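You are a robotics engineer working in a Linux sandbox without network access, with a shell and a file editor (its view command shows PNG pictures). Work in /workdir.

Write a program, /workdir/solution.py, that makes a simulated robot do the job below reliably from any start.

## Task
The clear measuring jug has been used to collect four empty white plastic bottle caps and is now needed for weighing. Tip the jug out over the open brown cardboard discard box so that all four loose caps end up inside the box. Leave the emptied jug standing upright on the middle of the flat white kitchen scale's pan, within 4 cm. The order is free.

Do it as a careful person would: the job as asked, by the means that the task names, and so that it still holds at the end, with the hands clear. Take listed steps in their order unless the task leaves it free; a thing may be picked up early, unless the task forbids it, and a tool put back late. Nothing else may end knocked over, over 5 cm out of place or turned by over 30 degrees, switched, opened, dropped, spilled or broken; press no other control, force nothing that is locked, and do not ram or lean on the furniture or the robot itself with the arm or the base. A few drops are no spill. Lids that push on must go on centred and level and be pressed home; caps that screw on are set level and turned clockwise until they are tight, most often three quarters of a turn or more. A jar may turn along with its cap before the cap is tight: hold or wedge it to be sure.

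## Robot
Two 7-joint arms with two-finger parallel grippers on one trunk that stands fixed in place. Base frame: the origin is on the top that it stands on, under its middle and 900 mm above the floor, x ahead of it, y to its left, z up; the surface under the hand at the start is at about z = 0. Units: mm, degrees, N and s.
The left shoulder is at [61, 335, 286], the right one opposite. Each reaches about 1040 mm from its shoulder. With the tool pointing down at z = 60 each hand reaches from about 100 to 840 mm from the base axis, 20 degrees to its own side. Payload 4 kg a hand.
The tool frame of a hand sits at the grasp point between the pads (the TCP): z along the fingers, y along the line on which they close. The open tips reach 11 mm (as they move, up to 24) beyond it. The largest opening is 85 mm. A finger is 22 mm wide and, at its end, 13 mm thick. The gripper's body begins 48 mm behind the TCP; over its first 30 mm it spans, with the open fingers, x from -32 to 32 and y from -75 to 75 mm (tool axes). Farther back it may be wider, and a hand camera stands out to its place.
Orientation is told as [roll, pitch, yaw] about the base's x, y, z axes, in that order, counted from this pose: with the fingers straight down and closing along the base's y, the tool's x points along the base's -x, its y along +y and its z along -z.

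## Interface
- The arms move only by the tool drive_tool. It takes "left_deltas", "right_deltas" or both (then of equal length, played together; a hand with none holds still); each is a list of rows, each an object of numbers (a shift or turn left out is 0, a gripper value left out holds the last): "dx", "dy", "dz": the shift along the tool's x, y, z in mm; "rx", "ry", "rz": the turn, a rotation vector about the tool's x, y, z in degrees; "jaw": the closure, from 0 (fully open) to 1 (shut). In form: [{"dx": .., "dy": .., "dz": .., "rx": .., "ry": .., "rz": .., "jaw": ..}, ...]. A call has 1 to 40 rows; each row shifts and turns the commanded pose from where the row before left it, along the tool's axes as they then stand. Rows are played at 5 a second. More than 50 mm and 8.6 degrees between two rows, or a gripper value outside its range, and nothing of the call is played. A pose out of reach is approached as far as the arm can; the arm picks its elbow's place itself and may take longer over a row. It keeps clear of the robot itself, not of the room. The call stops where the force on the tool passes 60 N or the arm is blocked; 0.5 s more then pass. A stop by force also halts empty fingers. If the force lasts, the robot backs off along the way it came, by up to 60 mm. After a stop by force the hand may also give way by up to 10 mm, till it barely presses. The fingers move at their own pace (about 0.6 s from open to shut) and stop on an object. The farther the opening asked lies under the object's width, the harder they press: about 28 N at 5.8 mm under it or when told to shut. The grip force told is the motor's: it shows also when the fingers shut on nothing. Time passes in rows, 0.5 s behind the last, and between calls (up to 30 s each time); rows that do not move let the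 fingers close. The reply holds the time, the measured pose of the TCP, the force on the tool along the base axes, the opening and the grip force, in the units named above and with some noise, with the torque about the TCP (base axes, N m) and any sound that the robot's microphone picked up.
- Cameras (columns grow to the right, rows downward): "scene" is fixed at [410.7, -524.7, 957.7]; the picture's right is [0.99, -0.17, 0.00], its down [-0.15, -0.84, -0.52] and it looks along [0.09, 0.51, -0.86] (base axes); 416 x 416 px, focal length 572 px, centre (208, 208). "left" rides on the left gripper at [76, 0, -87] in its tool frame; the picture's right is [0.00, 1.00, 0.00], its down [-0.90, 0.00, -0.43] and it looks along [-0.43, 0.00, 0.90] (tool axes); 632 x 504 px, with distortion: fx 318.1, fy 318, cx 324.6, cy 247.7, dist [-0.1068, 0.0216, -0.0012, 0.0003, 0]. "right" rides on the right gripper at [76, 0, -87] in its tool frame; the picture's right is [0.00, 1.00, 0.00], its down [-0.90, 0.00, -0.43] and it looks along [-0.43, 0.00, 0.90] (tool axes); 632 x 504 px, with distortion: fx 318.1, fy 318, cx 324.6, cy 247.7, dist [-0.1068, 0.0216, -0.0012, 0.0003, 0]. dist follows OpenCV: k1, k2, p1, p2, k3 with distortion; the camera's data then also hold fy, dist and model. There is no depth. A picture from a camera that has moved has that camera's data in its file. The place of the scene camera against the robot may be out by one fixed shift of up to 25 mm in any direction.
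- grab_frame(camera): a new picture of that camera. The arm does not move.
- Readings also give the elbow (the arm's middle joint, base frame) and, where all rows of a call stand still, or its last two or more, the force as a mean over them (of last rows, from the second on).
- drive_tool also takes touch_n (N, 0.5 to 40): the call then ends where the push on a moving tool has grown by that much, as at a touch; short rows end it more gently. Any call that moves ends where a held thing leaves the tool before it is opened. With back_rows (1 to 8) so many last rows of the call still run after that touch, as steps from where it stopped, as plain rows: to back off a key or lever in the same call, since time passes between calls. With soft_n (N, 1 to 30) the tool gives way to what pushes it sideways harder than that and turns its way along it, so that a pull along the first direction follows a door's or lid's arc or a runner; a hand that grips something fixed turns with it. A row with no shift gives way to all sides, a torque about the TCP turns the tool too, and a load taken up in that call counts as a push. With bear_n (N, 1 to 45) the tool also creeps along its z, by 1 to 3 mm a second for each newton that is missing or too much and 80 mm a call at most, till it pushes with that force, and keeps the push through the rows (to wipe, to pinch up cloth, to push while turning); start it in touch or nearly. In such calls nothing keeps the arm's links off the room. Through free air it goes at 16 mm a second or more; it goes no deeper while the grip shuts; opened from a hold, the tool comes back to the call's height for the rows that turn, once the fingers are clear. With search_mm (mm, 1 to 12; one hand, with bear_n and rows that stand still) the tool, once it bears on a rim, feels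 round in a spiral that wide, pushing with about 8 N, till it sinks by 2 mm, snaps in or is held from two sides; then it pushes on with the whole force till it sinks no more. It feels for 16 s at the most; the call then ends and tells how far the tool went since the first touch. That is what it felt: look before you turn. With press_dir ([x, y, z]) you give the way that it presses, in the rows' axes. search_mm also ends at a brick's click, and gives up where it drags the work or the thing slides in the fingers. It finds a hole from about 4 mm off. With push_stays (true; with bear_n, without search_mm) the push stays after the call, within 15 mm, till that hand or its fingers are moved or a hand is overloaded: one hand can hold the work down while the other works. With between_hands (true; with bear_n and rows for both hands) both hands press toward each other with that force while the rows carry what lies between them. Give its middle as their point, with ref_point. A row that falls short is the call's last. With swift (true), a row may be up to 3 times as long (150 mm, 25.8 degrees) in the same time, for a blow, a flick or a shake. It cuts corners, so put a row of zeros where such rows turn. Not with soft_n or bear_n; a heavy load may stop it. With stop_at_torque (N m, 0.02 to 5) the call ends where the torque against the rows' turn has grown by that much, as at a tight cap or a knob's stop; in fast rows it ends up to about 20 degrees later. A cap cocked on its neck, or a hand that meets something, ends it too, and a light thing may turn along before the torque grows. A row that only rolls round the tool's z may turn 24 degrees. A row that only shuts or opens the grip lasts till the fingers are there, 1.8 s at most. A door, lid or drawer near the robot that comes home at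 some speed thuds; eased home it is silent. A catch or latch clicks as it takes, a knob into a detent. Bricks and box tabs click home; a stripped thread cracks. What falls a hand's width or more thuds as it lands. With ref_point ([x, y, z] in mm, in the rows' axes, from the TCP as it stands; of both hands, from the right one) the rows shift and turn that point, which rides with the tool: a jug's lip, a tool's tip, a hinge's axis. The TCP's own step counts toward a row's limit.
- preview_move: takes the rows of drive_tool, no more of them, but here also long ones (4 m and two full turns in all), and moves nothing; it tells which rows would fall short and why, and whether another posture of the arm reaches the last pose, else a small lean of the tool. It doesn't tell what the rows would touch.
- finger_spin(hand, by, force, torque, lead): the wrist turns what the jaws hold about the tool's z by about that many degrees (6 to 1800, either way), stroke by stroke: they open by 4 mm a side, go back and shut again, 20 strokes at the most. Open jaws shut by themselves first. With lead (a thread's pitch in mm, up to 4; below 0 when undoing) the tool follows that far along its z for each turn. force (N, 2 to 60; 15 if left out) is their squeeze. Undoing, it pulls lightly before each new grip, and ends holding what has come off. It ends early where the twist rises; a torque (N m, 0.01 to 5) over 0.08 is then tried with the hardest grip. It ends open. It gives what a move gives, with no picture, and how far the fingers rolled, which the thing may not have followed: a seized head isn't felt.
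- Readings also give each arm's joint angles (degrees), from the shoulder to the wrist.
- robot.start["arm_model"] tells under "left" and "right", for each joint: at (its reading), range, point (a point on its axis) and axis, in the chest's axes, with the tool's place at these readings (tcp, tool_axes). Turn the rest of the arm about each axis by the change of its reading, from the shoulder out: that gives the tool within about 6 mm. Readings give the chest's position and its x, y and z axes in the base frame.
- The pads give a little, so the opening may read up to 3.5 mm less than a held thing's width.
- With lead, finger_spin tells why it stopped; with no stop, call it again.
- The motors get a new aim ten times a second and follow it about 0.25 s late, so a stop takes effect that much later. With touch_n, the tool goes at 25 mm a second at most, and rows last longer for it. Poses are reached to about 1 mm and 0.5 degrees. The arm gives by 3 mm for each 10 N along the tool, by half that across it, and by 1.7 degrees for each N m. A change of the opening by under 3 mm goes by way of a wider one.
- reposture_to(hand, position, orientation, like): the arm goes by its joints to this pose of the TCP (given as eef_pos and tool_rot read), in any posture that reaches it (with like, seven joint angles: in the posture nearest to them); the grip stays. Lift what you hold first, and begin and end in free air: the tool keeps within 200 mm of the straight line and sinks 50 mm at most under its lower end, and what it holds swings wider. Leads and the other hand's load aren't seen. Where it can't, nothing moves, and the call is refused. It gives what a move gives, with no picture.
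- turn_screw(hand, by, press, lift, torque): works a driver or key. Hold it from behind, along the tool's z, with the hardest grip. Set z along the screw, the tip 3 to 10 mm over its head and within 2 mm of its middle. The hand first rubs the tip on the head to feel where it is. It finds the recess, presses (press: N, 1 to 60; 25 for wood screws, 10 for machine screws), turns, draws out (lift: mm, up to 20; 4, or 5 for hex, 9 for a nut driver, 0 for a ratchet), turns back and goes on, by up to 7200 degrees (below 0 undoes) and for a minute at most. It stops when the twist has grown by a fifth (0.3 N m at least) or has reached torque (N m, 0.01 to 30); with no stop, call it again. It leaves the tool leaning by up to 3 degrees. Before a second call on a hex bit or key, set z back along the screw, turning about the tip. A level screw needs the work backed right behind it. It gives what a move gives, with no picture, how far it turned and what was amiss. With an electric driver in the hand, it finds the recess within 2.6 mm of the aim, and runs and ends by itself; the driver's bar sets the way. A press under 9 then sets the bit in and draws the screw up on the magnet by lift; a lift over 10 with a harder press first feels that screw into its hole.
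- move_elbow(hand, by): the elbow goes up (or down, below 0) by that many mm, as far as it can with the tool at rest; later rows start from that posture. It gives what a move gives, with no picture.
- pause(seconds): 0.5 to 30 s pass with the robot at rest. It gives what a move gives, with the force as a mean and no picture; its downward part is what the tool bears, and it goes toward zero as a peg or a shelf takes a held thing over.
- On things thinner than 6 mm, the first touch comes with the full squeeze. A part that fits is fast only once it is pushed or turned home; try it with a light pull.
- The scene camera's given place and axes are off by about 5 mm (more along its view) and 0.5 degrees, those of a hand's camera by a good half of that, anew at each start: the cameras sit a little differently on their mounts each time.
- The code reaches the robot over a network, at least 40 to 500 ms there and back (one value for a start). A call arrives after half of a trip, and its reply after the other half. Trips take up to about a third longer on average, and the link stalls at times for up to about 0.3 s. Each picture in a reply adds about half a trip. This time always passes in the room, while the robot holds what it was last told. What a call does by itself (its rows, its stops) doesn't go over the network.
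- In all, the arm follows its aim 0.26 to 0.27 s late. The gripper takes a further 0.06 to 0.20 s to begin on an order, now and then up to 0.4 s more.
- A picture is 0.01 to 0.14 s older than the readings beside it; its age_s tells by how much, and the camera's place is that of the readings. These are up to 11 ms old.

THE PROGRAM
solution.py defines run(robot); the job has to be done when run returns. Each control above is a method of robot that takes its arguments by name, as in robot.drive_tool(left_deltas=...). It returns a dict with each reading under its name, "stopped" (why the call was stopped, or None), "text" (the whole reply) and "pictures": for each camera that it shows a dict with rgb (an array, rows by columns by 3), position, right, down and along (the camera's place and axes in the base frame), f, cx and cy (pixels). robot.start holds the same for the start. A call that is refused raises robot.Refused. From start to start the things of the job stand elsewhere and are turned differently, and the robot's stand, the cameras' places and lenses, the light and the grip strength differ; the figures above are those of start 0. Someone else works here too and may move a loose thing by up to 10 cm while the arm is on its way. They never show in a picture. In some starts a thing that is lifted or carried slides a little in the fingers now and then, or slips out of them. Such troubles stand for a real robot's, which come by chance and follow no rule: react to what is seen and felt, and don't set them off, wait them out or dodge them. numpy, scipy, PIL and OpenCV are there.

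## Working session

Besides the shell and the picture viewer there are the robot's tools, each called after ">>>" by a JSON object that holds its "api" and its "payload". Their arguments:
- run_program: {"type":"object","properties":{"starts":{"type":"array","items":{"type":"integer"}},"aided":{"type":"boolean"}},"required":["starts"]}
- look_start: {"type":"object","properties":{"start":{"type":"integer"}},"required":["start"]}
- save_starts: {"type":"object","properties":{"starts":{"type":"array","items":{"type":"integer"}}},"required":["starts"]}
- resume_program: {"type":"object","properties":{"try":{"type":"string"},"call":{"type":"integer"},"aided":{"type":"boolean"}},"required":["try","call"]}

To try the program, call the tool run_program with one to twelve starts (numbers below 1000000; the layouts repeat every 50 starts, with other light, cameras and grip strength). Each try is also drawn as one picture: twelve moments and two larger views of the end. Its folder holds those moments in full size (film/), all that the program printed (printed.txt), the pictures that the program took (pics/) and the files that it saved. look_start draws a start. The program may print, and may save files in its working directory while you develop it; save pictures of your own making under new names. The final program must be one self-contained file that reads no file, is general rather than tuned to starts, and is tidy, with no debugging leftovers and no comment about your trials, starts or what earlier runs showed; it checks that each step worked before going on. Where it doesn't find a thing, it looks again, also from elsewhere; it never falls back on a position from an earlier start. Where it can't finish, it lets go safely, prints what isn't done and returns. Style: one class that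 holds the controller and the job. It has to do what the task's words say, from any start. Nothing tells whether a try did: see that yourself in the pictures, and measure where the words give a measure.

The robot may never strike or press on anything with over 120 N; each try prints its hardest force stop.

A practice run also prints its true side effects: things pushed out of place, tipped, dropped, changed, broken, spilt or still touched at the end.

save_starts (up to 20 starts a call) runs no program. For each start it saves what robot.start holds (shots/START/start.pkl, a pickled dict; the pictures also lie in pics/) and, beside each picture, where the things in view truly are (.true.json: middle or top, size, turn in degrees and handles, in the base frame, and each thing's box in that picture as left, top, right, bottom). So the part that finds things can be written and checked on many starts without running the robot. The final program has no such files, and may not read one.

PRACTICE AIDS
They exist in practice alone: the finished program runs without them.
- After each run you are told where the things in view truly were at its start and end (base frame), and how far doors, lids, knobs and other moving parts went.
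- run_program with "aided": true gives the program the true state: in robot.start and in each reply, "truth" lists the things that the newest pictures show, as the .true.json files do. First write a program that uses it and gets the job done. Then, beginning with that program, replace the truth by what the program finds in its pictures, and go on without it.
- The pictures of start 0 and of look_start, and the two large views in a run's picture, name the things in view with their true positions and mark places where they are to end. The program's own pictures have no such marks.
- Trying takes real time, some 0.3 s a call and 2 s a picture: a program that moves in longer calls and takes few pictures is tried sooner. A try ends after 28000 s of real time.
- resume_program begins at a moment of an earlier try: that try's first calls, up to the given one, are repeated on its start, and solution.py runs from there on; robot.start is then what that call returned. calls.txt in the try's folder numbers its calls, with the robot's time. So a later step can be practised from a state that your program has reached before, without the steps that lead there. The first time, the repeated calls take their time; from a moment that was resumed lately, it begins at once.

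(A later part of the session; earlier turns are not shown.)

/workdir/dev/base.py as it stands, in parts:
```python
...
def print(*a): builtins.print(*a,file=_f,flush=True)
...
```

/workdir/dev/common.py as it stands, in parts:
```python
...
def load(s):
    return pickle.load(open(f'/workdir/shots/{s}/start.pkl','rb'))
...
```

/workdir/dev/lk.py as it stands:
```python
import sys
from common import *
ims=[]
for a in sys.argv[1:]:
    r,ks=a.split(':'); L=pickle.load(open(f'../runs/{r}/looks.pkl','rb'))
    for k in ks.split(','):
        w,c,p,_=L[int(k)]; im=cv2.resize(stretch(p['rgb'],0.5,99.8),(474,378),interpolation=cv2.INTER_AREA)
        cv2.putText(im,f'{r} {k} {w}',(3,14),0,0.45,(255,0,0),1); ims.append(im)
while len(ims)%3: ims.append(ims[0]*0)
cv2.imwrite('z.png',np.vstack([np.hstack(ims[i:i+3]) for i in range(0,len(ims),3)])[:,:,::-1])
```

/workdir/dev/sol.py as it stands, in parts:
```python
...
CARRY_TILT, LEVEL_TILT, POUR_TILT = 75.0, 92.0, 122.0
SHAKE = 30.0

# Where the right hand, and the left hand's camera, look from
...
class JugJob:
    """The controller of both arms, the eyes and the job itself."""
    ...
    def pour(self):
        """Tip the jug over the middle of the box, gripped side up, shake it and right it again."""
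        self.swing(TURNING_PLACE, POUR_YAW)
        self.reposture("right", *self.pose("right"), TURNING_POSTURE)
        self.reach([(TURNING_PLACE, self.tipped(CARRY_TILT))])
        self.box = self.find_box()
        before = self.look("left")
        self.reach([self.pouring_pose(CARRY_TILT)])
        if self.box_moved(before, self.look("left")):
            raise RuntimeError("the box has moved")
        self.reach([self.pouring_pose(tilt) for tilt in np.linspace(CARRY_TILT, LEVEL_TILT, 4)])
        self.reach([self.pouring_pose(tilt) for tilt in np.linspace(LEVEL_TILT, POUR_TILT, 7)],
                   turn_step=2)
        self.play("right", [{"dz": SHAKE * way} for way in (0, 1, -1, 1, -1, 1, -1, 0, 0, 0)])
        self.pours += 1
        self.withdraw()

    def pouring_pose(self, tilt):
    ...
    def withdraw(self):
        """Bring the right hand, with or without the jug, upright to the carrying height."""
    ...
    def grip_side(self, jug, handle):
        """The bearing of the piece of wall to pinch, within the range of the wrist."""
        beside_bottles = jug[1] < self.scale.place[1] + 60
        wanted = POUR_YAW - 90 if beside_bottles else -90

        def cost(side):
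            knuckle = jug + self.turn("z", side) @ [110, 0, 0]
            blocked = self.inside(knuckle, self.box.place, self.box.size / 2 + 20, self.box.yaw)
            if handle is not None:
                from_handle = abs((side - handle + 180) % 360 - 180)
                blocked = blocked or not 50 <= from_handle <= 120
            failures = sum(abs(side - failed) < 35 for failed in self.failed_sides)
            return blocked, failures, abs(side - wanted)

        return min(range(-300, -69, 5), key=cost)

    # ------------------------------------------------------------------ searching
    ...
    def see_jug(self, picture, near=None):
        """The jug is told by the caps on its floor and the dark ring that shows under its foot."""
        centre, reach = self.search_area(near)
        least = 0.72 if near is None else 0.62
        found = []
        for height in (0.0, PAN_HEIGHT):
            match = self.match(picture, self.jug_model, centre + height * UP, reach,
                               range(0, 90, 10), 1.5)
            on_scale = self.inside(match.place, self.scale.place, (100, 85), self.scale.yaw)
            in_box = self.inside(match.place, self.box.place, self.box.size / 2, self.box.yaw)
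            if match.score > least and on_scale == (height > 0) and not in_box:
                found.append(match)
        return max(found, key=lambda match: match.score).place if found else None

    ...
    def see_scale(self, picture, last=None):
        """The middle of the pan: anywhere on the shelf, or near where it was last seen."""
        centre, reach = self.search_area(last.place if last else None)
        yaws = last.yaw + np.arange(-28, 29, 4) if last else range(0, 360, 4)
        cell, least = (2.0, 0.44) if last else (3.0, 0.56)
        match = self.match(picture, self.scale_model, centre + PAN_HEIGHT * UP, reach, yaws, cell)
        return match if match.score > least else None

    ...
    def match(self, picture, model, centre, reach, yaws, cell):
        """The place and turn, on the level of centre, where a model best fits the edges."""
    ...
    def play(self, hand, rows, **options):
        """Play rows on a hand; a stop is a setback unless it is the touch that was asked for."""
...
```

>>> {"api": "run_program", "payload": {"starts": [38037,7063,62,77,81,78], "aided": true}}

```text
start 38037: the program ran to its end; ended at 75 s after 41 calls; force stops 0; side effects: none; picture: runs/022_start38037/film.png
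truly, at the start (base frame, mm): measuring jug middle [516.0, -46.0, 73.0], turned -156.0 degrees; delivery carton middle [475.0, 211.0, 75.0], turned -95.0 degrees; kitchen scale pan top [448.0, -255.0, 18.0], turned -90.0 degrees; bottle cap middle [539.0, -14.0, 12.0], turned -65.0 degrees; bottle cap middle [555.0, -50.0, 12.0], turned -68.0 degrees; bottle cap middle [503.0, -30.0, 12.0], turned -68.0 degrees; bottle cap middle [519.0, -66.0, 12.0], turned -65.0 degrees; bottle cap middle [444.0, -403.0, 190.0], turned -93.0 degrees; bottle cap middle [515.0, -397.0, 190.0], turned -90.0 degrees; bottle cap middle [445.0, 425.0, 196.0], turned -80.0 degrees; kitchen scale middle [430.0, -255.0, 9.0], turned -90.0 degrees; bottle cap middle [588.0, -406.0, 190.0], turned -88.0 degrees; kitchen scale tare button middle [344.0, -310.0, 19.0], slid to -0.0 (shut 0.0, open 2.0); bottle cap middle [524.0, 428.0, 196.0], turned -110.0 degrees; green tea bottle middle [444.0, -403.0, 97.0], turned -93.0 degrees; bottle cap middle [442.0, -502.0, 190.0], turned -92.0 degrees
truly, at the end (base frame, mm): measuring jug middle [466.0, -249.0, 91.0], turned 25.0 degrees; delivery carton middle [475.0, 211.0, 75.0], turned -95.0 degrees; kitchen scale pan top [448.0, -255.0, 18.0], turned -90.0 degrees; bottle cap middle [474.0, 117.0, 22.0], turned 2.0 degrees; bottle cap middle [436.0, 117.0, 14.0], turned -172.0 degrees; bottle cap middle [493.0, 178.0, 14.0], turned -48.0 degrees; bottle cap middle [530.0, 110.0, 14.0], turned 53.0 degrees; bottle cap middle [444.0, -403.0, 190.0], turned -93.0 degrees; bottle cap middle [515.0, -397.0, 190.0], turned -90.0 degrees; bottle cap middle [588.0, -406.0, 190.0], turned -88.0 degrees; kitchen scale middle [430.0, -255.0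, 9.0], turned -90.0 degrees; green tea bottle middle [444.0, -403.0, 97.0], turned -93.0 degrees; green tea bottle middle [515.0, -397.0, 97.0], turned -90.0 degrees; kitchen scale tare button middle [344.0, -310.0, 19.0], slid to -0.0 (shut 0.0, open 2.0); green tea bottle middle [588.0, -406.0, 97.0], turned -88.0 degrees; green power key middle [345.0, 596.0, 320.0], slid to -0.0 (shut 0.0, open 4.0)
truly, parts that move: kitchen scale tare button slides from 0 (shut) to 2 (open) mm: -0 at the start, -0 to -0 on the way, -0 at the end; green power key slides from 0 (shut) to 4 (open) mm: -0 at the start, -0 to -0 on the way, -0 at the end; clear ticket flap turns from 0 (shut) to 105 (open) degrees: -0 at the start, -0 to -0 on the way, -0 at the end
side -90.0 jug -156.0 handle 205.0
Done: the four caps are in the box and the empty jug stands on the scale.

start 7063: the program ran to its end; ended at 78 s after 43 calls; force stops 0; side effects: none; picture: runs/022_start7063/film.png
truly, at the start (base frame, mm): measuring jug middle [472.0, -51.0, 73.0], turned 23.0 degrees; delivery carton middle [362.0, 214.0, 75.0], turned 12.0 degrees; kitchen scale pan top [398.0, -255.0, 18.0], turned -90.0 degrees; bottle cap middle [449.0, -83.0, 12.0], turned 114.0 degrees; bottle cap middle [433.0, -47.0, 12.0], turned 111.0 degrees; bottle cap middle [485.0, -67.0, 12.0], turned 111.0 degrees; bottle cap middle [469.0, -31.0, 12.0], turned 114.0 degrees; bottle cap middle [394.0, -403.0, 190.0], turned -93.0 degrees; bottle cap middle [465.0, -397.0, 190.0], turned -90.0 degrees; bottle cap middle [395.0, 425.0, 196.0], turned -80.0 degrees; bottle cap middle [538.0, -406.0, 190.0], turned -88.0 degrees; bottle cap middle [474.0, 428.0, 196.0], turned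 -110.0 degrees; bottle cap middle [392.0, -502.0, 190.0], turned -92.0 degrees; green tea bottle middle [394.0, -403.0, 97.0], turned -93.0 degrees; bottle cap middle [465.0, -504.0, 190.0], turned -89.0 degrees; kitchen scale middle [380.0, -255.0, 9.0], turned -90.0 degrees
truly, at the end (base frame, mm): measuring jug middle [382.0, -261.0, 91.0], turned -163.0 degrees; delivery carton middle [362.0, 214.0, 75.0], turned 12.0 degrees; kitchen scale pan top [398.0, -255.0, 18.0], turned -90.0 degrees; bottle cap middle [357.0, 193.0, 14.0], turned -11.0 degrees; bottle cap middle [343.0, 157.0, 25.0], turned -51.0 degrees; bottle cap middle [379.0, 172.0, 25.0], turned -109.0 degrees; bottle cap middle [250.0, 230.0, 25.0], turned 136.0 degrees; bottle cap middle [394.0, -403.0, 190.0], turned -93.0 degrees; bottle cap middle [465.0, -397.0, 190.0], turned -90.0 degrees; bottle cap middle [538.0, -406.0, 190.0], turned -88.0 degrees; kitchen scale middle [380.0, -255.0, 9.0], turned -90.0 degrees; green tea bottle middle [394.0, -403.0, 97.0], turned -93.0 degrees; green tea bottle middle [465.0, -397.0, 97.0], turned -90.0 degrees; kitchen scale tare button middle [294.0, -310.0, 19.0], slid to -0.0 (shut 0.0, open 2.0); green tea bottle middle [538.0, -406.0, 97.0], turned -88.0 degrees; green tea bottle middle [392.0, -502.0, 97.0], turned -92.0 degrees
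truly, parts that move: green power key slides from 0 (shut) to 4 (open) mm: -0 at the start, -0 to -0 on the way, -0 at the end; kitchen scale tare button slides from 0 (shut) to 2 (open) mm: -0 at the start, -0 to -0 on the way, -0 at the end; clear ticket flap turns from 0 (shut) to 105 (open) degrees: -0 at the start, -0 to -0 on the way, -0 at the end
side -91.0 jug 23.0 handle 25.0
Done: the four caps are in the box and the empty jug stands on the scale.

start 62: the program ran to its end; ended at 150 s after 64 calls; force stops 0; side effects: none; picture: runs/022_start62/film.png
truly, at the start (base frame, mm): measuring jug middle [531.0, -11.0, 73.0], turned 23.0 degrees; delivery carton middle [430.0, 242.0, 75.0], turned 87.0 degrees; kitchen scale pan top [448.0, -205.0, 18.0], turned -90.0 degrees; bottle cap middle [507.0, -43.0, 12.0], turned 114.0 degrees; bottle cap middle [492.0, -6.0, 12.0], turned 111.0 degrees; bottle cap middle [543.0, -27.0, 12.0], turned 111.0 degrees; bottle cap middle [528.0, 9.0, 12.0], turned 114.0 degrees; bottle cap middle [444.0, -353.0, 190.0], turned -93.0 degrees; bottle cap middle [515.0, -347.0, 190.0], turned -90.0 degrees; bottle cap middle [445.0, 475.0, 196.0], turned -80.0 degrees; bottle cap middle [588.0, -356.0, 190.0], turned -88.0 degrees; bottle cap middle [442.0, -452.0, 190.0], turned -92.0 degrees; bottle cap middle [524.0, 478.0, 196.0], turned -110.0 degrees; green tea bottle middle [444.0, -353.0, 97.0], turned -93.0 degrees; kitchen scale middle [430.0, -205.0, 9.0], turned -90.0 degrees; kitchen scale tare button middle [344.0, -260.0, 19.0], slid to -0.0 (shut 0.0, open 2.0)
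truly, at the end (base frame, mm): measuring jug middle [432.0, -207.0, 91.0], turned -159.0 degrees; delivery carton middle [430.0, 242.0, 75.0], turned 87.0 degrees; kitchen scale pan top [448.0, -205.0, 18.0], turned -90.0 degrees; bottle cap middle [446.0, 139.0, 25.0], turned 11.0 degrees; bottle cap middle [401.0, 153.0, 14.0], turned -170.0 degrees; bottle cap middle [477.0, 224.0, 14.0], turned 63.0 degrees; bottle cap middle [364.0, 140.0, 25.0], turned 20.0 degrees; bottle cap middle [444.0, -353.0, 190.0], turned -93.0 degrees; bottle cap middle [515.0, -347.0, 190.0], turned -90.0 degrees; bottle cap middle [588.0, -356.0, 190.0], turned -88.0 degrees; kitchen scale middle [430.0, -205.0, 9.0], turned -90.0 degrees; green tea bottle middle [444.0, -353.0, 97.0], turned -93.0 degrees; green tea bottle middle [515.0, -347.0, 97.0], turned -90.0 degrees; kitchen scale tare button middle [344.0, -260.0, 19.0], slid to -0.0 (shut 0.0, open 2.0); green tea bottle middle [588.0, -356.0, 97.0], turned -88.0 degrees; green power key middle [345.0, 646.0, 320.0], slid to -0.0 (shut 0.0, open 4.0)
truly, parts that move: kitchen scale tare button slides from 0 (shut) to 2 (open) mm: -0 at the start, -0 to -0 on the way, -0 at the end; green power key slides from 0 (shut) to 4 (open) mm: -0 at the start, -0 to -0 on the way, -0 at the end; clear ticket flap turns from 0 (shut) to 105 (open) degrees: -0 at the start, -0 to -0 on the way, -0 at the end
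side -91.0 jug 23.0 handle 20.0
Setback: only 3 caps show in the box
tilt THUD; pause -; side -; swift -; roll30 -; roll-30 -; roll0 -; 
Done: the four caps are in the box and the empty jug stands on the scale.

start 77: the program ran to its end; ended at 117 s after 62 calls; force stops 0; side effects: none; picture: runs/022_start77/film.png
truly, at the start (base frame, mm): measuring jug middle [513.0, -53.0, 73.0], turned -159.0 degrees; delivery carton middle [462.0, 198.0, 75.0], turned -90.0 degrees; kitchen scale pan top [448.0, -255.0, 18.0], turned -90.0 degrees; bottle cap middle [538.0, -23.0, 12.0], turned -68.0 degrees; bottle cap middle [552.0, -60.0, 12.0], turned -71.0 degrees; bottle cap middle [502.0, -37.0, 12.0], turned -71.0 degrees; bottle cap middle [516.0, -73.0, 12.0], turned -68.0 degrees; bottle cap middle [444.0, -403.0, 190.0], turned -93.0 degrees; bottle cap middle [515.0, -397.0, 190.0], turned -90.0 degrees; bottle cap middle [445.0, 425.0, 196.0], turned -80.0 degrees; bottle cap middle [588.0, -406.0, 190.0], turned -88.0 degrees; kitchen scale middle [430.0, -255.0, 9.0], turned -90.0 degrees; kitchen scale tare button middle [344.0, -310.0, 19.0], slid to -0.0 (shut 0.0, open 2.0); bottle cap middle [524.0, 428.0, 196.0], turned -110.0 degrees; green tea bottle middle [444.0, -403.0, 97.0], turned -93.0 degrees; bottle cap middle [442.0, -502.0, 190.0], turned -92.0 degrees
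truly, at the end (base frame, mm): measuring jug middle [457.0, -254.0, 91.0], turned 13.0 degrees; delivery carton middle [462.0, 198.0, 75.0], turned -90.0 degrees; kitchen scale pan top [448.0, -255.0, 18.0], turned -90.0 degrees; bottle cap middle [407.0, 100.0, 14.0], turned -56.0 degrees; bottle cap middle [408.0, 142.0, 14.0], turned 111.0 degrees; bottle cap middle [508.0, 147.0, 14.0], turned -53.0 degrees; bottle cap middle [466.0, 206.0, 14.0], turned -149.0 degrees; bottle cap middle [444.0, -403.0, 190.0], turned -93.0 degrees; bottle cap middle [515.0, -397.0, 190.0], turned -90.0 degrees; bottle cap middle [588.0, -406.0, 190.0], turned -88.0 degrees; kitchen scale middle [430.0, -255.0, 9.0], turned -90.0 degrees; green tea bottle middle [444.0, -403.0, 97.0], turned -93.0 degrees; green tea bottle middle [515.0, -397.0, 97.0], turned -90.0 degrees; kitchen scale tare button middle [344.0, -310.0, 19.0], slid to -0.0 (shut 0.0, open 2.0); green tea bottle middle [588.0, -406.0, 97.0], turned -88.0 degrees; green tea bottle middle [442.0, -502.0, 97.0], turned -92.0 degrees
truly, parts that move: kitchen scale tare button slides from 0 (shut) to 2 (open) mm: -0 at the start, -0 to -0 on the way, -0 at the end; green power key slides from 0 (shut) to 4 (open) mm: -0 at the start, -0 to -0 on the way, -0 at the end; clear ticket flap turns from 0 (shut) to 105 (open) degrees: -0 at the start, -0 to -0 on the way, -0 at the end
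side -93.0 jug -159.0 handle 200.0
Setback: only 3 caps show in the box
tilt -; pause -; side -; swift THUD; roll30 -; roll-30 -; roll0 -; 
Done: the four caps are in the box and the empty jug stands on the scale.

start 81: the program ran to its end; ended at 73 s after 41 calls; force stops 0; side effects: none; picture: runs/022_start81/film.png
truly, at the start (base frame, mm): measuring jug middle [482.0, 49.0, 73.0], turned -164.0 degrees; delivery carton middle [489.0, 306.0, 75.0], turned -80.0 degrees; kitchen scale pan top [448.0, -155.0, 18.0], turned -90.0 degrees; bottle cap middle [509.0, 77.0, 12.0], turned -72.0 degrees; bottle cap middle [520.0, 40.0, 12.0], turned -75.0 degrees; bottle cap middle [472.0, 66.0, 12.0], turned -75.0 degrees; bottle cap middle [483.0, 29.0, 12.0], turned -73.0 degrees; bottle cap middle [444.0, -303.0, 190.0], turned -93.0 degrees; bottle cap middle [515.0, -297.0, 190.0], turned -90.0 degrees; bottle cap middle [445.0, 525.0, 196.0], turned -80.0 degrees; clear ticket flap middle [233.0, 145.0, -3.0], turned to -0.0 degrees (shut 0.0, open 105.0); bottle cap middle [588.0, -306.0, 190.0], turned -88.0 degrees; price ticket middle [270.0, 127.0, -25.0], turned -90.0 degrees; bottle cap middle [524.0, 528.0, 196.0], turned -110.0 degrees; bottle cap middle [442.0, -402.0, 190.0], turned -92.0 degrees
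truly, at the end (base frame, mm): measuring jug middle [465.0, -148.0, 91.0], turned 21.0 degrees; delivery carton middle [489.0, 306.0, 75.0], turned -80.0 degrees; kitchen scale pan top [448.0, -155.0, 18.0], turned -90.0 degrees; bottle cap middle [470.0, 252.0, 31.0], turned -32.0 degrees; bottle cap middle [520.0, 224.0, 14.0], turned -18.0 degrees; bottle cap middle [431.0, 372.0, 14.0], turned -161.0 degrees; bottle cap middle [465.0, 244.0, 14.0], turned 113.0 degrees; bottle cap middle [444.0, -303.0, 190.0], turned -93.0 degrees; bottle cap middle [515.0, -297.0, 190.0], turned -90.0 degrees; bottle cap middle [588.0, -306.0, 190.0], turned -88.0 degrees; kitchen scale middle [430.0, -155.0, 9.0], turned -90.0 degrees; green tea bottle middle [444.0, -303.0, 97.0], turned -93.0 degrees; green tea bottle middle [515.0, -297.0, 97.0], turned -90.0 degrees; bottle cap middle [442.0, -402.0, 190.0], turned -92.0 degrees; kitchen scale tare button middle [344.0, -210.0, 19.0], slid to -0.0 (shut 0.0, open 2.0); bottle cap middle [515.0, -404.0, 190.0], turned -89.0 degrees
truly, parts that move: clear ticket flap turns from 0 (shut) to 105 (open) degrees: -0 at the start, -0 to -0 on the way, -0 at the end; kitchen scale tare button slides from 0 (shut) to 2 (open) mm: -0 at the start, -0 to -0 on the way, -0 at the end
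side -98.0 jug -164.0 handle 195.0
Done: the four caps are in the box and the empty jug stands on the scale.

start 78: the program ran to its end; ended at 125 s after 74 calls; force stops 0; side effects: none; picture: runs/022_start78/film.png
truly, at the start (base frame, mm): measuring jug middle [432.0, 23.0, 73.0], turned 15.0 degrees; delivery carton middle [463.0, 293.0, 75.0], turned 89.0 degrees; kitchen scale pan top [398.0, -155.0, 18.0], turned -90.0 degrees; bottle cap middle [404.0, -5.0, 12.0], turned 106.0 degrees; bottle cap middle [394.0, 33.0, 12.0], turned 103.0 degrees; bottle cap middle [442.0, 5.0, 12.0], turned 103.0 degrees; bottle cap middle [432.0, 43.0, 12.0], turned 106.0 degrees; bottle cap middle [394.0, -303.0, 190.0], turned -93.0 degrees; bottle cap middle [465.0, -297.0, 190.0], turned -90.0 degrees; bottle cap middle [538.0, -306.0, 190.0], turned -88.0 degrees; bottle cap middle [392.0, -402.0, 190.0], turned -92.0 degrees; bottle cap middle [465.0, -404.0, 190.0], turned -89.0 degrees; green tea bottle middle [394.0, -303.0, 97.0], turned -93.0 degrees; green tea bottle middle [465.0, -297.0, 97.0], turned -90.0 degrees; kitchen scale middle [380.0, -155.0, 9.0], turned -90.0 degrees; bottle cap middle [539.0, -405.0, 190.0], turned -91.0 degrees
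truly, at the end (base frame, mm): measuring jug middle [388.0, -166.0, 91.0], turned -151.0 degrees; delivery carton middle [463.0, 293.0, 75.0], turned 89.0 degrees; kitchen scale pan top [398.0, -155.0, 18.0], turned -90.0 degrees; bottle cap middle [434.0, 201.0, 14.0], turned 140.0 degrees; bottle cap middle [399.0, 240.0, 14.0], turned 108.0 degrees; bottle cap middle [458.0, 232.0, 14.0], turned -66.0 degrees; bottle cap middle [470.0, 191.0, 22.0], turned 40.0 degrees; bottle cap middle [394.0, -303.0, 190.0], turned -93.0 degrees; bottle cap middle [465.0, -297.0, 190.0], turned -90.0 degrees; bottle cap middle [538.0, -306.0, 190.0], turned -88.0 degrees; kitchen scale middle [380.0, -155.0, 9.0], turned -90.0 degrees; green tea bottle middle [394.0, -303.0, 97.0], turned -93.0 degrees; green tea bottle middle [465.0, -297.0, 97.0], turned -90.0 degrees; kitchen scale tare button middle [294.0, -210.0, 19.0], slid to -0.0 (shut 0.0, open 2.0); green tea bottle middle [538.0, -306.0, 97.0], turned -88.0 degrees; green tea bottle middle [392.0, -402.0, 97.0], turned -92.0 degrees
truly, parts that move: green power key slides from 0 (shut) to 4 (open) mm: -0 at the start, -0 to -0 on the way, -0 at the end; kitchen scale tare button slides from 0 (shut) to 2 (open) mm: -0 at the start, -0 to -0 on the way, -0 at the end; clear ticket flap turns from 0 (shut) to 105 (open) degrees: -0 at the start, -0 to -0 on the way, -0 at the end
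side -99.0 jug 15.0 handle 15.0
Setback: the jug is not where it was expected
side -99.0 jug 15.0 handle 15.0
Setback: only 3 caps show in the box
tilt -; pause THUD; side -; swift -; roll30 -; roll-30 -; roll0 -; 
Done: the four caps are in the box and the empty jug stands on the scale.
```

```bash
cd /workdir; head -48 runs/022_start78/trace.txt | cut -c1-200; cd dev; python lk.py 022_start78:1,2,3,4,6,7
```

```text
rep:watch<find_box l t 7.5 [355, 377, 576] Fz 0.4 w 85.3 0.1 q [-25, -7, 4, 66, -20, 108, 19] el 705
 look 0 left
    see_box Box(place=array([455., 301.,   0.]), size=array([262., 182.]), yaw=90.0)
rep:find_jug<work r t 9.6 [420, -30, 429] Fz 1.2 w 85.1 0.1 q [38, 23, -4, 55, 1, 102, 139] el 674
 look 1 right
    scale_model 0.85 [ 391. -154.   18.] 0.0
    jug_model 0.91 [412.   21.5   0. ] 20.0
    jug_model 0.92 [410.5  20.   18. ] 20.0
find_handle<pick_up r t 13.0 [412, 22, 342] Fz 0.5 w 85.1 0.1 q [42, 26, -5, 66, 2, 88, 133] el 664
 look 2 right
    jug_model 0.93 [412.   21.5   0. ] 10.0
    jug_model 0.91 [409.   21.5  18. ] 10.0
    rim_model 0.66 [412.   20.5   0. ] 15.0
pick_up<work r t 14.9 [405, -36, 305] Fz 0.9 w 85.1 0.0 q [36, 18, -3, 85, -2, 74, 132] el 684
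pick_up<work r t 16.3 [401, -33, 188] Fz 0.5 w 51.3 0.1 q [36, 24, -4, 99, -1, 54, 132] el 668
 look 3 right
    jug_model 0.76 [415.  23.   0.] 10.0
    jug_model 0.73 [409.   18.5  18. ] 20.0
pick_up<work r t 20.1 [406, -33, 116] Fz 0.4 w 51.3 0.0 q [37, 31, -3, 103, -2, 43, 133] el 645
 look 4 right
    jug_model 0.58 [415.   24.5   0. ] 10.0
    jug_model 0.64 [407.5  18.5  18. ] 20.0
grip r t 21.1 [406, -33, 117] Fz -0.1 w 51.3 0.0 q [37, 31, -3, 103, -2, 43, 133] el 646
withdraw<attempt r t 22.9 [406, -35, 304] Fz 1.3 w 51.3 0.0 q [37, 18, -3, 85, -2, 73, 132] el 684
 look 5 left
    see_box Box(place=array([455., 301.,   0.]), size=array([262., 182.]), yaw=90.0)
rep:find_jug<work r t 25.2 [420, -30, 430] Fz 0.6 w 51.3 0.0 q [37, 23, -5, 55, 2, 102, 139] el 676
 look 6 right
    scale_model 0.81 [ 391. -154.   18.] 0.0
    jug_model 0.94 [412.   21.5   0. ] 20.0
    jug_model 0.92 [410.5  20.   18. ] 20.0
find_handle<pick_up r t 28.6 [412, 22, 340] Fz -0.6 w 51.3 0.1 q [42, 26, -4, 67, 2, 87, 134] el 662
 look 7 right
    jug_model 0.93 [413.5  21.5   0. ] 20.0
    jug_model 0.90 [410.5  21.5  18. ] 20.0
    rim_model 0.65 [413.5  21.5   0. ] 15.0
pick_up<work r t 30.6 [406, -35, 306] Fz 0.0 w 51.3 0.1 q [36, 18, -4, 84, -2, 74, 132] el 686
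pick_up<work r t 32.1 [405, -34, 190] Fz 0.7 w 51.3 0.0 q [37, 25, -3, 98, -2, 54, 133] el 667
 look 8 right
    jug_model 0.81 [415.  23.   0.] 10.0
    jug_model 0.75 [409.   18.5  18. ] 20.0
pick_up<work r t 35.9 [405, -33, 115] Fz 0.1 w 51.3 0.0 q [36, 31, -4, 104, -1, 42, 132] el 646
 look 9 right
    jug_model 0.71 [415.   24.5   0. ] 20.0
    jug_model 0.62 [407.5  18.5  18. ] 20.0
grip r t 37.5 [406, -33, 115] Fz 0.2 w 4.8 27.0 q [36, 31, -4, 104, -1, 42, 132] el 646
pick_up<work r t 38.7 [407, -33, 145] Fz -2.0 w 4.8 26.6 q [37, 29, -3, 101, -2, 48, 132] el 655
pick_up<work r t 40.3 [406, -34, 304] Fz -2.1 w 4.8 27.0 q [36, 18, -3, 85, -2, 74, 132] el 683
```

View /workdir/dev/z.png

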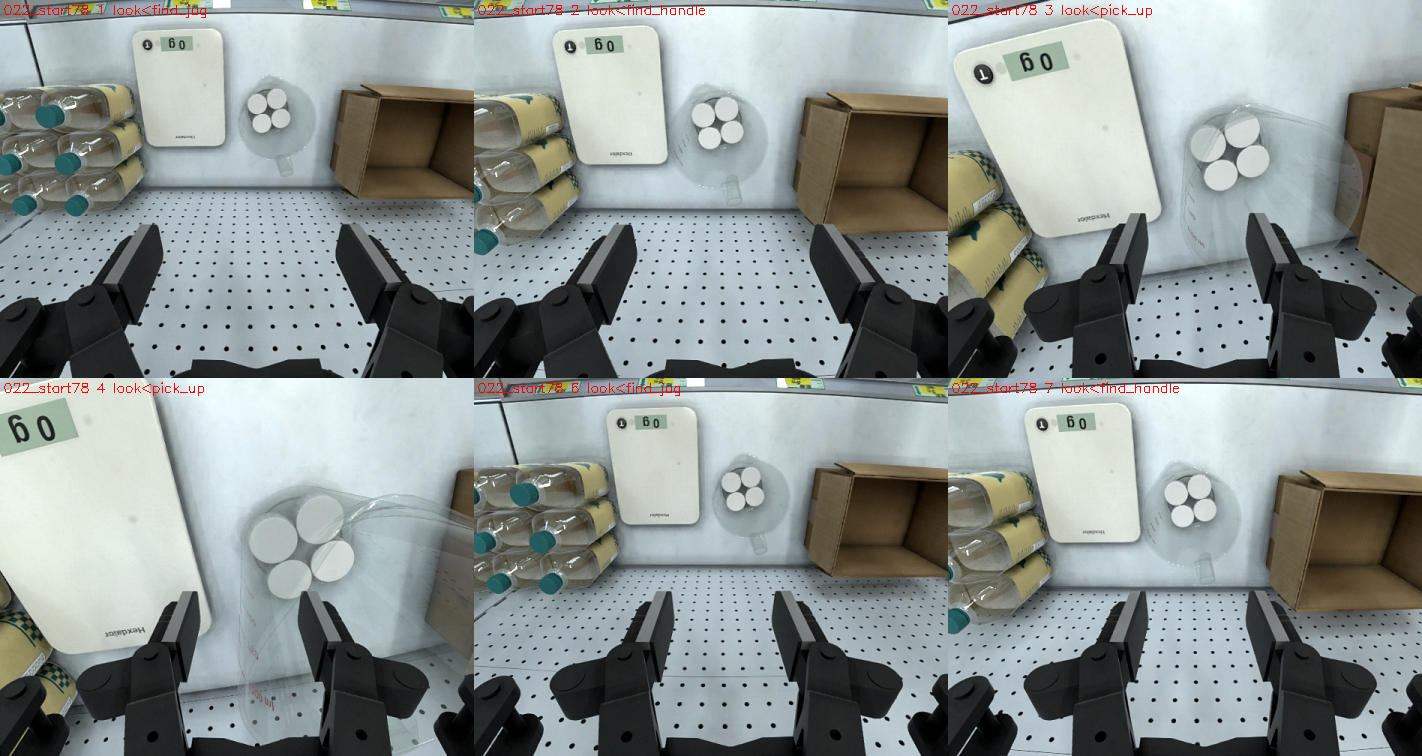

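```bash
cd /workdir/dev; cat t24.py | head -40; cat > t25.py <<'E'
import glob,pickle,re,sys
import numpy as np
from multiprocessing import Pool
import sol
class R: start={}
j=sol.JugJob(R)
def one(d):
    try: L=pickle.load(open(d+'/looks.pkl','rb'))
    except Exception: return []
    out=[]
    hs=[p for w,c,p,_ in L if 'find_handle' in w]
    if not hs: return []
    jug=j.match(hs[0],j.jug_model,np.array([470,0,0.]),(200,200),range(0,90,10),1.5).place
    k=0
    for i,(w,c,p,_) in enumerate(L):
        if 'pick_up' in w and 'find_handle' not in w and k<2:
            k+=1
            m=j.match(p,j.jug_model,jug,(130,130),range(0,90,10),1.5)
            neg=max(j.match(p,j.jug_model,jug+[a,b,0],r,range(0,90,10),1.5).score for a,b,r in ((90,0,(40,130)),(-90,0,(40,130)),(0,90,(130,40)),(0,-90,(130,40))))
            out.append((d[8:],f'pick{k}',round(m.score,2),round(float(np.linalg.norm(m.place-jug)),1),round(neg,2)))
    fs=[p for w,c,p,_ in L if 'find_jug' in w]
    sc=j.see_scale(fs[0])
    if sc:
        n=j.match(hs[0],j.jug_model,sc.place,(70,60),range(0,90,10),1.5).score
        w,c,p,_=L[-1]
        m=j.match(p,j.jug_model,sc.place,(130,130),range(0,90,10),1.5)
        if 'put_on_scale' in w: out.append((d[8:],'pan',round(m.score,2),round(float(np.linalg.norm(m.place-sc.place)),1),round(n,2)))
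    return out
ds=sorted(glob.glob('../runs/00[89]_*')+glob.glob('../runs/012_*')+glob.glob('../runs/02[02]_*'))
with Pool(4) as P: rows=sum(P.map(one,ds),[])
for k in ('pick1','pick2','pan'):
    r=[x for x in rows if x[1]==k]
    print(k,len(r),'pos',sorted(x[2] for x in r)[:10],'dist',sorted(x[3] for x in r)[-5:],'neg',sorted(x[4] for x in r)[-6:])
E
time python t25.py
```

```text
import numpy as np,sys
from sol import *
from common import views,taxis
from multiprocessing import Pool
j=JugJob.__new__(JugJob); j.build_models()
def one(a):
    tag,(d,p,T)=a
    ax,_=taxis(T); z=T['measuring jug']['centre'][2]-73
    centre,reach=j.search_area(None if 'survey' in tag else np.r_[ax,0]+[20,20,0])
    m=j.match(p,j.jug_model,centre+(18 if z>9 else 0)*UP,reach,range(0,90,10),1.5)
    return tag,d,round(m.score,2),round(float(np.linalg.norm(m.place[:2]-ax)),1)
if __name__=='__main__':
    C=[(t,v) for t in ('survey','esurvey','eh0','eh1','eh2','eh3','epre','edown') for v in views('007',t,'right')]
    with Pool(2) as P: R=P.map(one,C)
    for t in dict.fromkeys(r[0] for r in R):
        print(t,sorted(r[2] for r in R if r[0]==t)[:4],sorted(r[3] for r in R if r[0]==t)[-4:])
pick1 42 pos [0.77, 0.8, 0.83, 0.83, 0.85, 0.86, 0.88, 0.89, 0.91, 0.92] dist [2.1, 2.1, 2.1, 2.1, 3.4] neg [0.45, 0.45, 0.46, 0.46, 0.48, 0.51]
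pick2 42 pos [0.59, 0.73, 0.73, 0.74, 0.78, 0.79, 0.79, 0.8, 0.81, 0.82] dist [3.0, 3.0, 3.4, 3.4, 4.2] neg [0.43, 0.44, 0.44, 0.44, 0.45, 0.46]
pan 42 pos [0.9, 0.93, 0.93, 0.93, 0.94, 0.95, 0.95, 0.95, 0.96, 0.97] dist [16.6, 16.6, 17.5, 17.6, 22.3] neg [0.37, 0.38, 0.38, 0.39, 0.41, 0.42]
real	0m46.628s
user	1m26.650s
sys	0m2.118s
```

```bash
cd /workdir/dev; python - <<'E'
import pickle
s=pickle.load(open('../shots/0/start.pkl','rb'))
m=s['arm_model']['right']
js=m['joints'] if 'joints' in m else m
print(str(m)[:1200])
E
grep -h "^grip r" ../runs/0{08,09,12,20}_*/trace.txt | awk '$0 !~ / w 5[01]\./' | sed 's/.*t [0-9.]* \[/[/' | sort -t, -k9 | awk '{print}' | cut -c1-90 | sort -k16 | tail -40
```

```text
{'at': [34.28, -0.12, 5.73, 77.64, 0.01, 102.48, 151.46], 'range': [[-175.0, 175.0], [-126.0, 126.0], [-175.0, 175.0], [2.0, 145.0], [-175.0, 175.0], [-117.0, 117.0], [-175.0, 175.0]], 'point': [[60.0, -330.0, -128.3], [63.0, -334.4, 0.0], [66.2, -340.0, 210.4], [62.8, -334.6, 420.8], [238.5, -231.8, 465.9], [329.3, -182.2, 488.8], [329.2, -182.0, 321.3]], 'axis': [[0.0, 0.0, 1.0], [-0.5632, 0.8263, 0.0], [0.0018, 0.0012, -1.0], [-0.4779, 0.8784, 0.0002], [-0.8577, -0.4666, -0.2162], [-0.4779, 0.8784, 0.0001], [0.0, -0.0001, 1.0]], 'slides': [False, False, False, False, False, False, False], 'tcp': [329.2, -182.0, 179.2], 'tool_axes': [[-1.0, -0.0001, 0.0], [-0.0001, 1.0, 0.0001], [0.0, 0.0001, -1.0]]}
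[378, -99, 116] Fz -0.2 w 4.1 31.5 q [16, 28, -23, 114, 11, 38, 134] el 660
[454, 17, 114] Fz 0.4 w 4.4 17.4 q [33, 39, -10, 89, 4, 50, 136] el 613
[447, -71, 116] Fz 0.5 w 5.3 23.8 q [18, 34, -20, 101, 11, 45, 137] el 635
[516, -85, 114] Fz 0.2 w 5.2 30.2 q [10, 42, -27, 89, 18, 52, 139] el 606
[350, -49, 114] Fz 0.5 w 5.1 31.1 q [38, 26, -5, 114, -1, 37, 139] el 664
[542, -60, 114] Fz 0.9 w 4.5 22.4 q [14, 44, -23, 81, 15, 56, 141] el 588
[336, -74, 116] Fz 0.2 w 5.0 38.7 q [37, 24, -4, 118, -2, 35, 141] el 674
[404, -38, 116] Fz -0.4 w 5.2 40.1 q [37, 31, -2, 104, -3, 42, 144] el 648
[519, 11, 114] Fz -0.4 w 4.4 29.7 q [32, 44, -4, 78, -1, 56, 145] el 588
[496, -2, 115] Fz 0.3 w 4.9 23.3 q [32, 41, -4, 84, -1, 53, 145] el 607
[452, -27, 115] Fz 1.0 w 5.3 29.3 q [34, 36, -3, 95, -2, 47, 145] el 629
[414, -43, 116] Fz 0.1 w 4.8 23.5 q [35, 31, -3, 103, -3, 43, 145] el 647
[416, -59, 116] Fz 0.1 w 3.8 30.0 q [32, 31, -4, 105, -2, 42, 146] el 651
[406, -62, 114] Fz 0.6 w 3.0 32.5 q [33, 30, -4, 106, -2, 42, 146] el 652
[472, -49, 116] Fz -0.5 w 5.4 36.7 q [29, 36, -4, 94, -1, 48, 148] el 628
[521, -102, 116] Fz -0.3 w 4.9 19.3 q [16, 39, -14, 90, 6, 51, 150] el 616
[452, -66, 113] Fz 0.3 w 5.2 18.4 q [29, 34, -4, 100, -2, 45, 150] el 638
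[456, -75, 116] Fz 0.1 w 4.6 27.3 q [28, 33, -3, 100, -2, 45, 150] el 639
[572, -122, 114] Fz 0.4 w 4.2 26.1 q [10, 44, -17, 81, 10, 55, 152] el 592
[544, -60, 115] Fz 0.6 w 3.8 40.8 q [24, 42, -5, 81, 0, 55, 152] el 599
[497, -57, 116] Fz 0.5 w 3.6 31.6 q [28, 38, -3, 90, -2, 50, 152] el 617
[497, -70, 114] Fz 0.5 w 5.1 22.3 q [27, 37, -3, 92, -2, 49, 152] el 619
[501, -74, 116] Fz 0.4 w 5.2 30.9 q [26, 37, -3, 92, -2, 49, 152] el 622
[596, -32, 115] Fz 0.1 w 5.3 22.6 q [25, 50, -4, 66, -1, 62, 153] el 556
[514, -88, 118] Fz 0.1 w 3.4 37.9 q [22, 38, -7, 90, 1, 50, 153] el 619
[402, -117, 115] Fz 0.7 w 5.1 22.7 q [26, 26, -4, 113, -3, 38, 153] el 665
[575, -50, 114] Fz 1.9 w 4.5 35.5 q [25, 46, -4, 73, -1, 59, 154] el 575
[572, -63, 114] Fz 0.6 w 4.6 34.9 q [24, 45, -4, 75, -1, 58, 154] el 581
[499, -71, 113] Fz -0.2 w 5.0 41.8 q [27, 37, -1, 92, -4, 49, 154] el 621
[430, -111, 116] Fz 0.0 w 4.5 36.6 q [26, 29, -3, 108, -3, 41, 154] el 655
[508, -74, 115] Fz 0.4 w 3.0 17.0 q [27, 38, -1, 90, -4, 50, 155] el 616
[460, -113, 118] Fz 1.0 w 5.0 34.3 q [23, 32, -4, 102, -2, 44, 155] el 643
[524, -95, 113] Fz -0.5 w 4.6 27.4 q [22, 39, -4, 89, -2, 51, 156] el 611
[517, -79, 115] Fz 1.0 w 5.6 39.9 q [25, 39, -2, 89, -3, 51, 156] el 615
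[458, -111, 116] Fz 0.6 w 5.3 34.3 q [25, 32, -2, 103, -4, 44, 156] el 642
[497, -122, 115] Fz 0.4 w 4.8 25.8 q [21, 35, -2, 97, -3, 47, 158] el 634
[347, -142, 115] Fz -0.2 w 4.6 39.1 q [34, 20, 5, 124, -10, 33, 158] el 680
[499, -124, 116] Fz 0.6 w 5.2 33.2 q [20, 35, -3, 97, -2, 47, 159] el 630
[495, -123, 117] Fz 0.5 w 5.1 26.6 q [21, 34, -3, 97, -3, 47, 159] el 633
[504, -123, 116] Fz -0.2 w 4.7 42.5 q [22, 35, 0, 96, -5, 48, 161] el 628
```

```bash
cd /workdir/dev; cp sol.py sol_v2.py; python - <<'E'
s=open('sol.py').read()
def rep(a,b):
    global s
    assert s.count(a)==1,a
    s=s.replace(a,b)
rep('''SHAKE = 30.0
''','''GENTLE_SHAKE, HARD_SHAKE = 30.0, 60.0
''')
rep('''        self.play("right", [{"dz": SHAKE * way} for way in (0, 1, -1, 1, -1, 1, -1, 0, 0, 0)])
        self.pours += 1
        self.withdraw()
''','''        self.shake(hard=self.pours > 0)
        self.pours += 1
        self.withdraw()

    def shake(self, hard):
        """Shake the jug along its length to loosen a cap that clings."""
        stroke = HARD_SHAKE if hard else GENTLE_SHAKE
        rows = [{"dz": stroke * way} for way in (0, 1, -1, 1, -1, 1, -1, 0, 0, 0)]
        self.play("right", rows, swift=hard)
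''')
rep('''        """The bearing of the piece of wall to pinch, within the range of the wrist."""''',
    '''        """The bearing of the wall to pinch: square to the handle, within the wrist's range."""''')
rep('''            if handle is not None:
                from_handle = abs((side - handle + 180) % 360 - 180)
                blocked = blocked or not 50 <= from_handle <= 120
            failures = sum(abs(side - failed) < 35 for failed in self.failed_sides)
            return blocked, failures, abs(side - wanted)

        return min(range(-300, -69, 5), key=cost)
''','''            from_handle = 90 if handle is None else abs((side - handle + 180) % 360 - 180)
            blocked = blocked or not 50 <= from_handle <= 120
            failures = sum(abs(side - failed) < 35 for failed in self.failed_sides)
            return blocked, failures, 3 * abs(from_handle - 90) + abs(side - wanted)

        return min(range(-300, -74, 5), key=cost)
''')
rep("least = 0.72 if near is None else 0.62","least = 0.72 if near is None else 0.54")
open('sol.py','w').write(s)
E
awk 'length>100' sol.py; cat sol.py tail.py > ../solution.py
```

```text
(no output)
```

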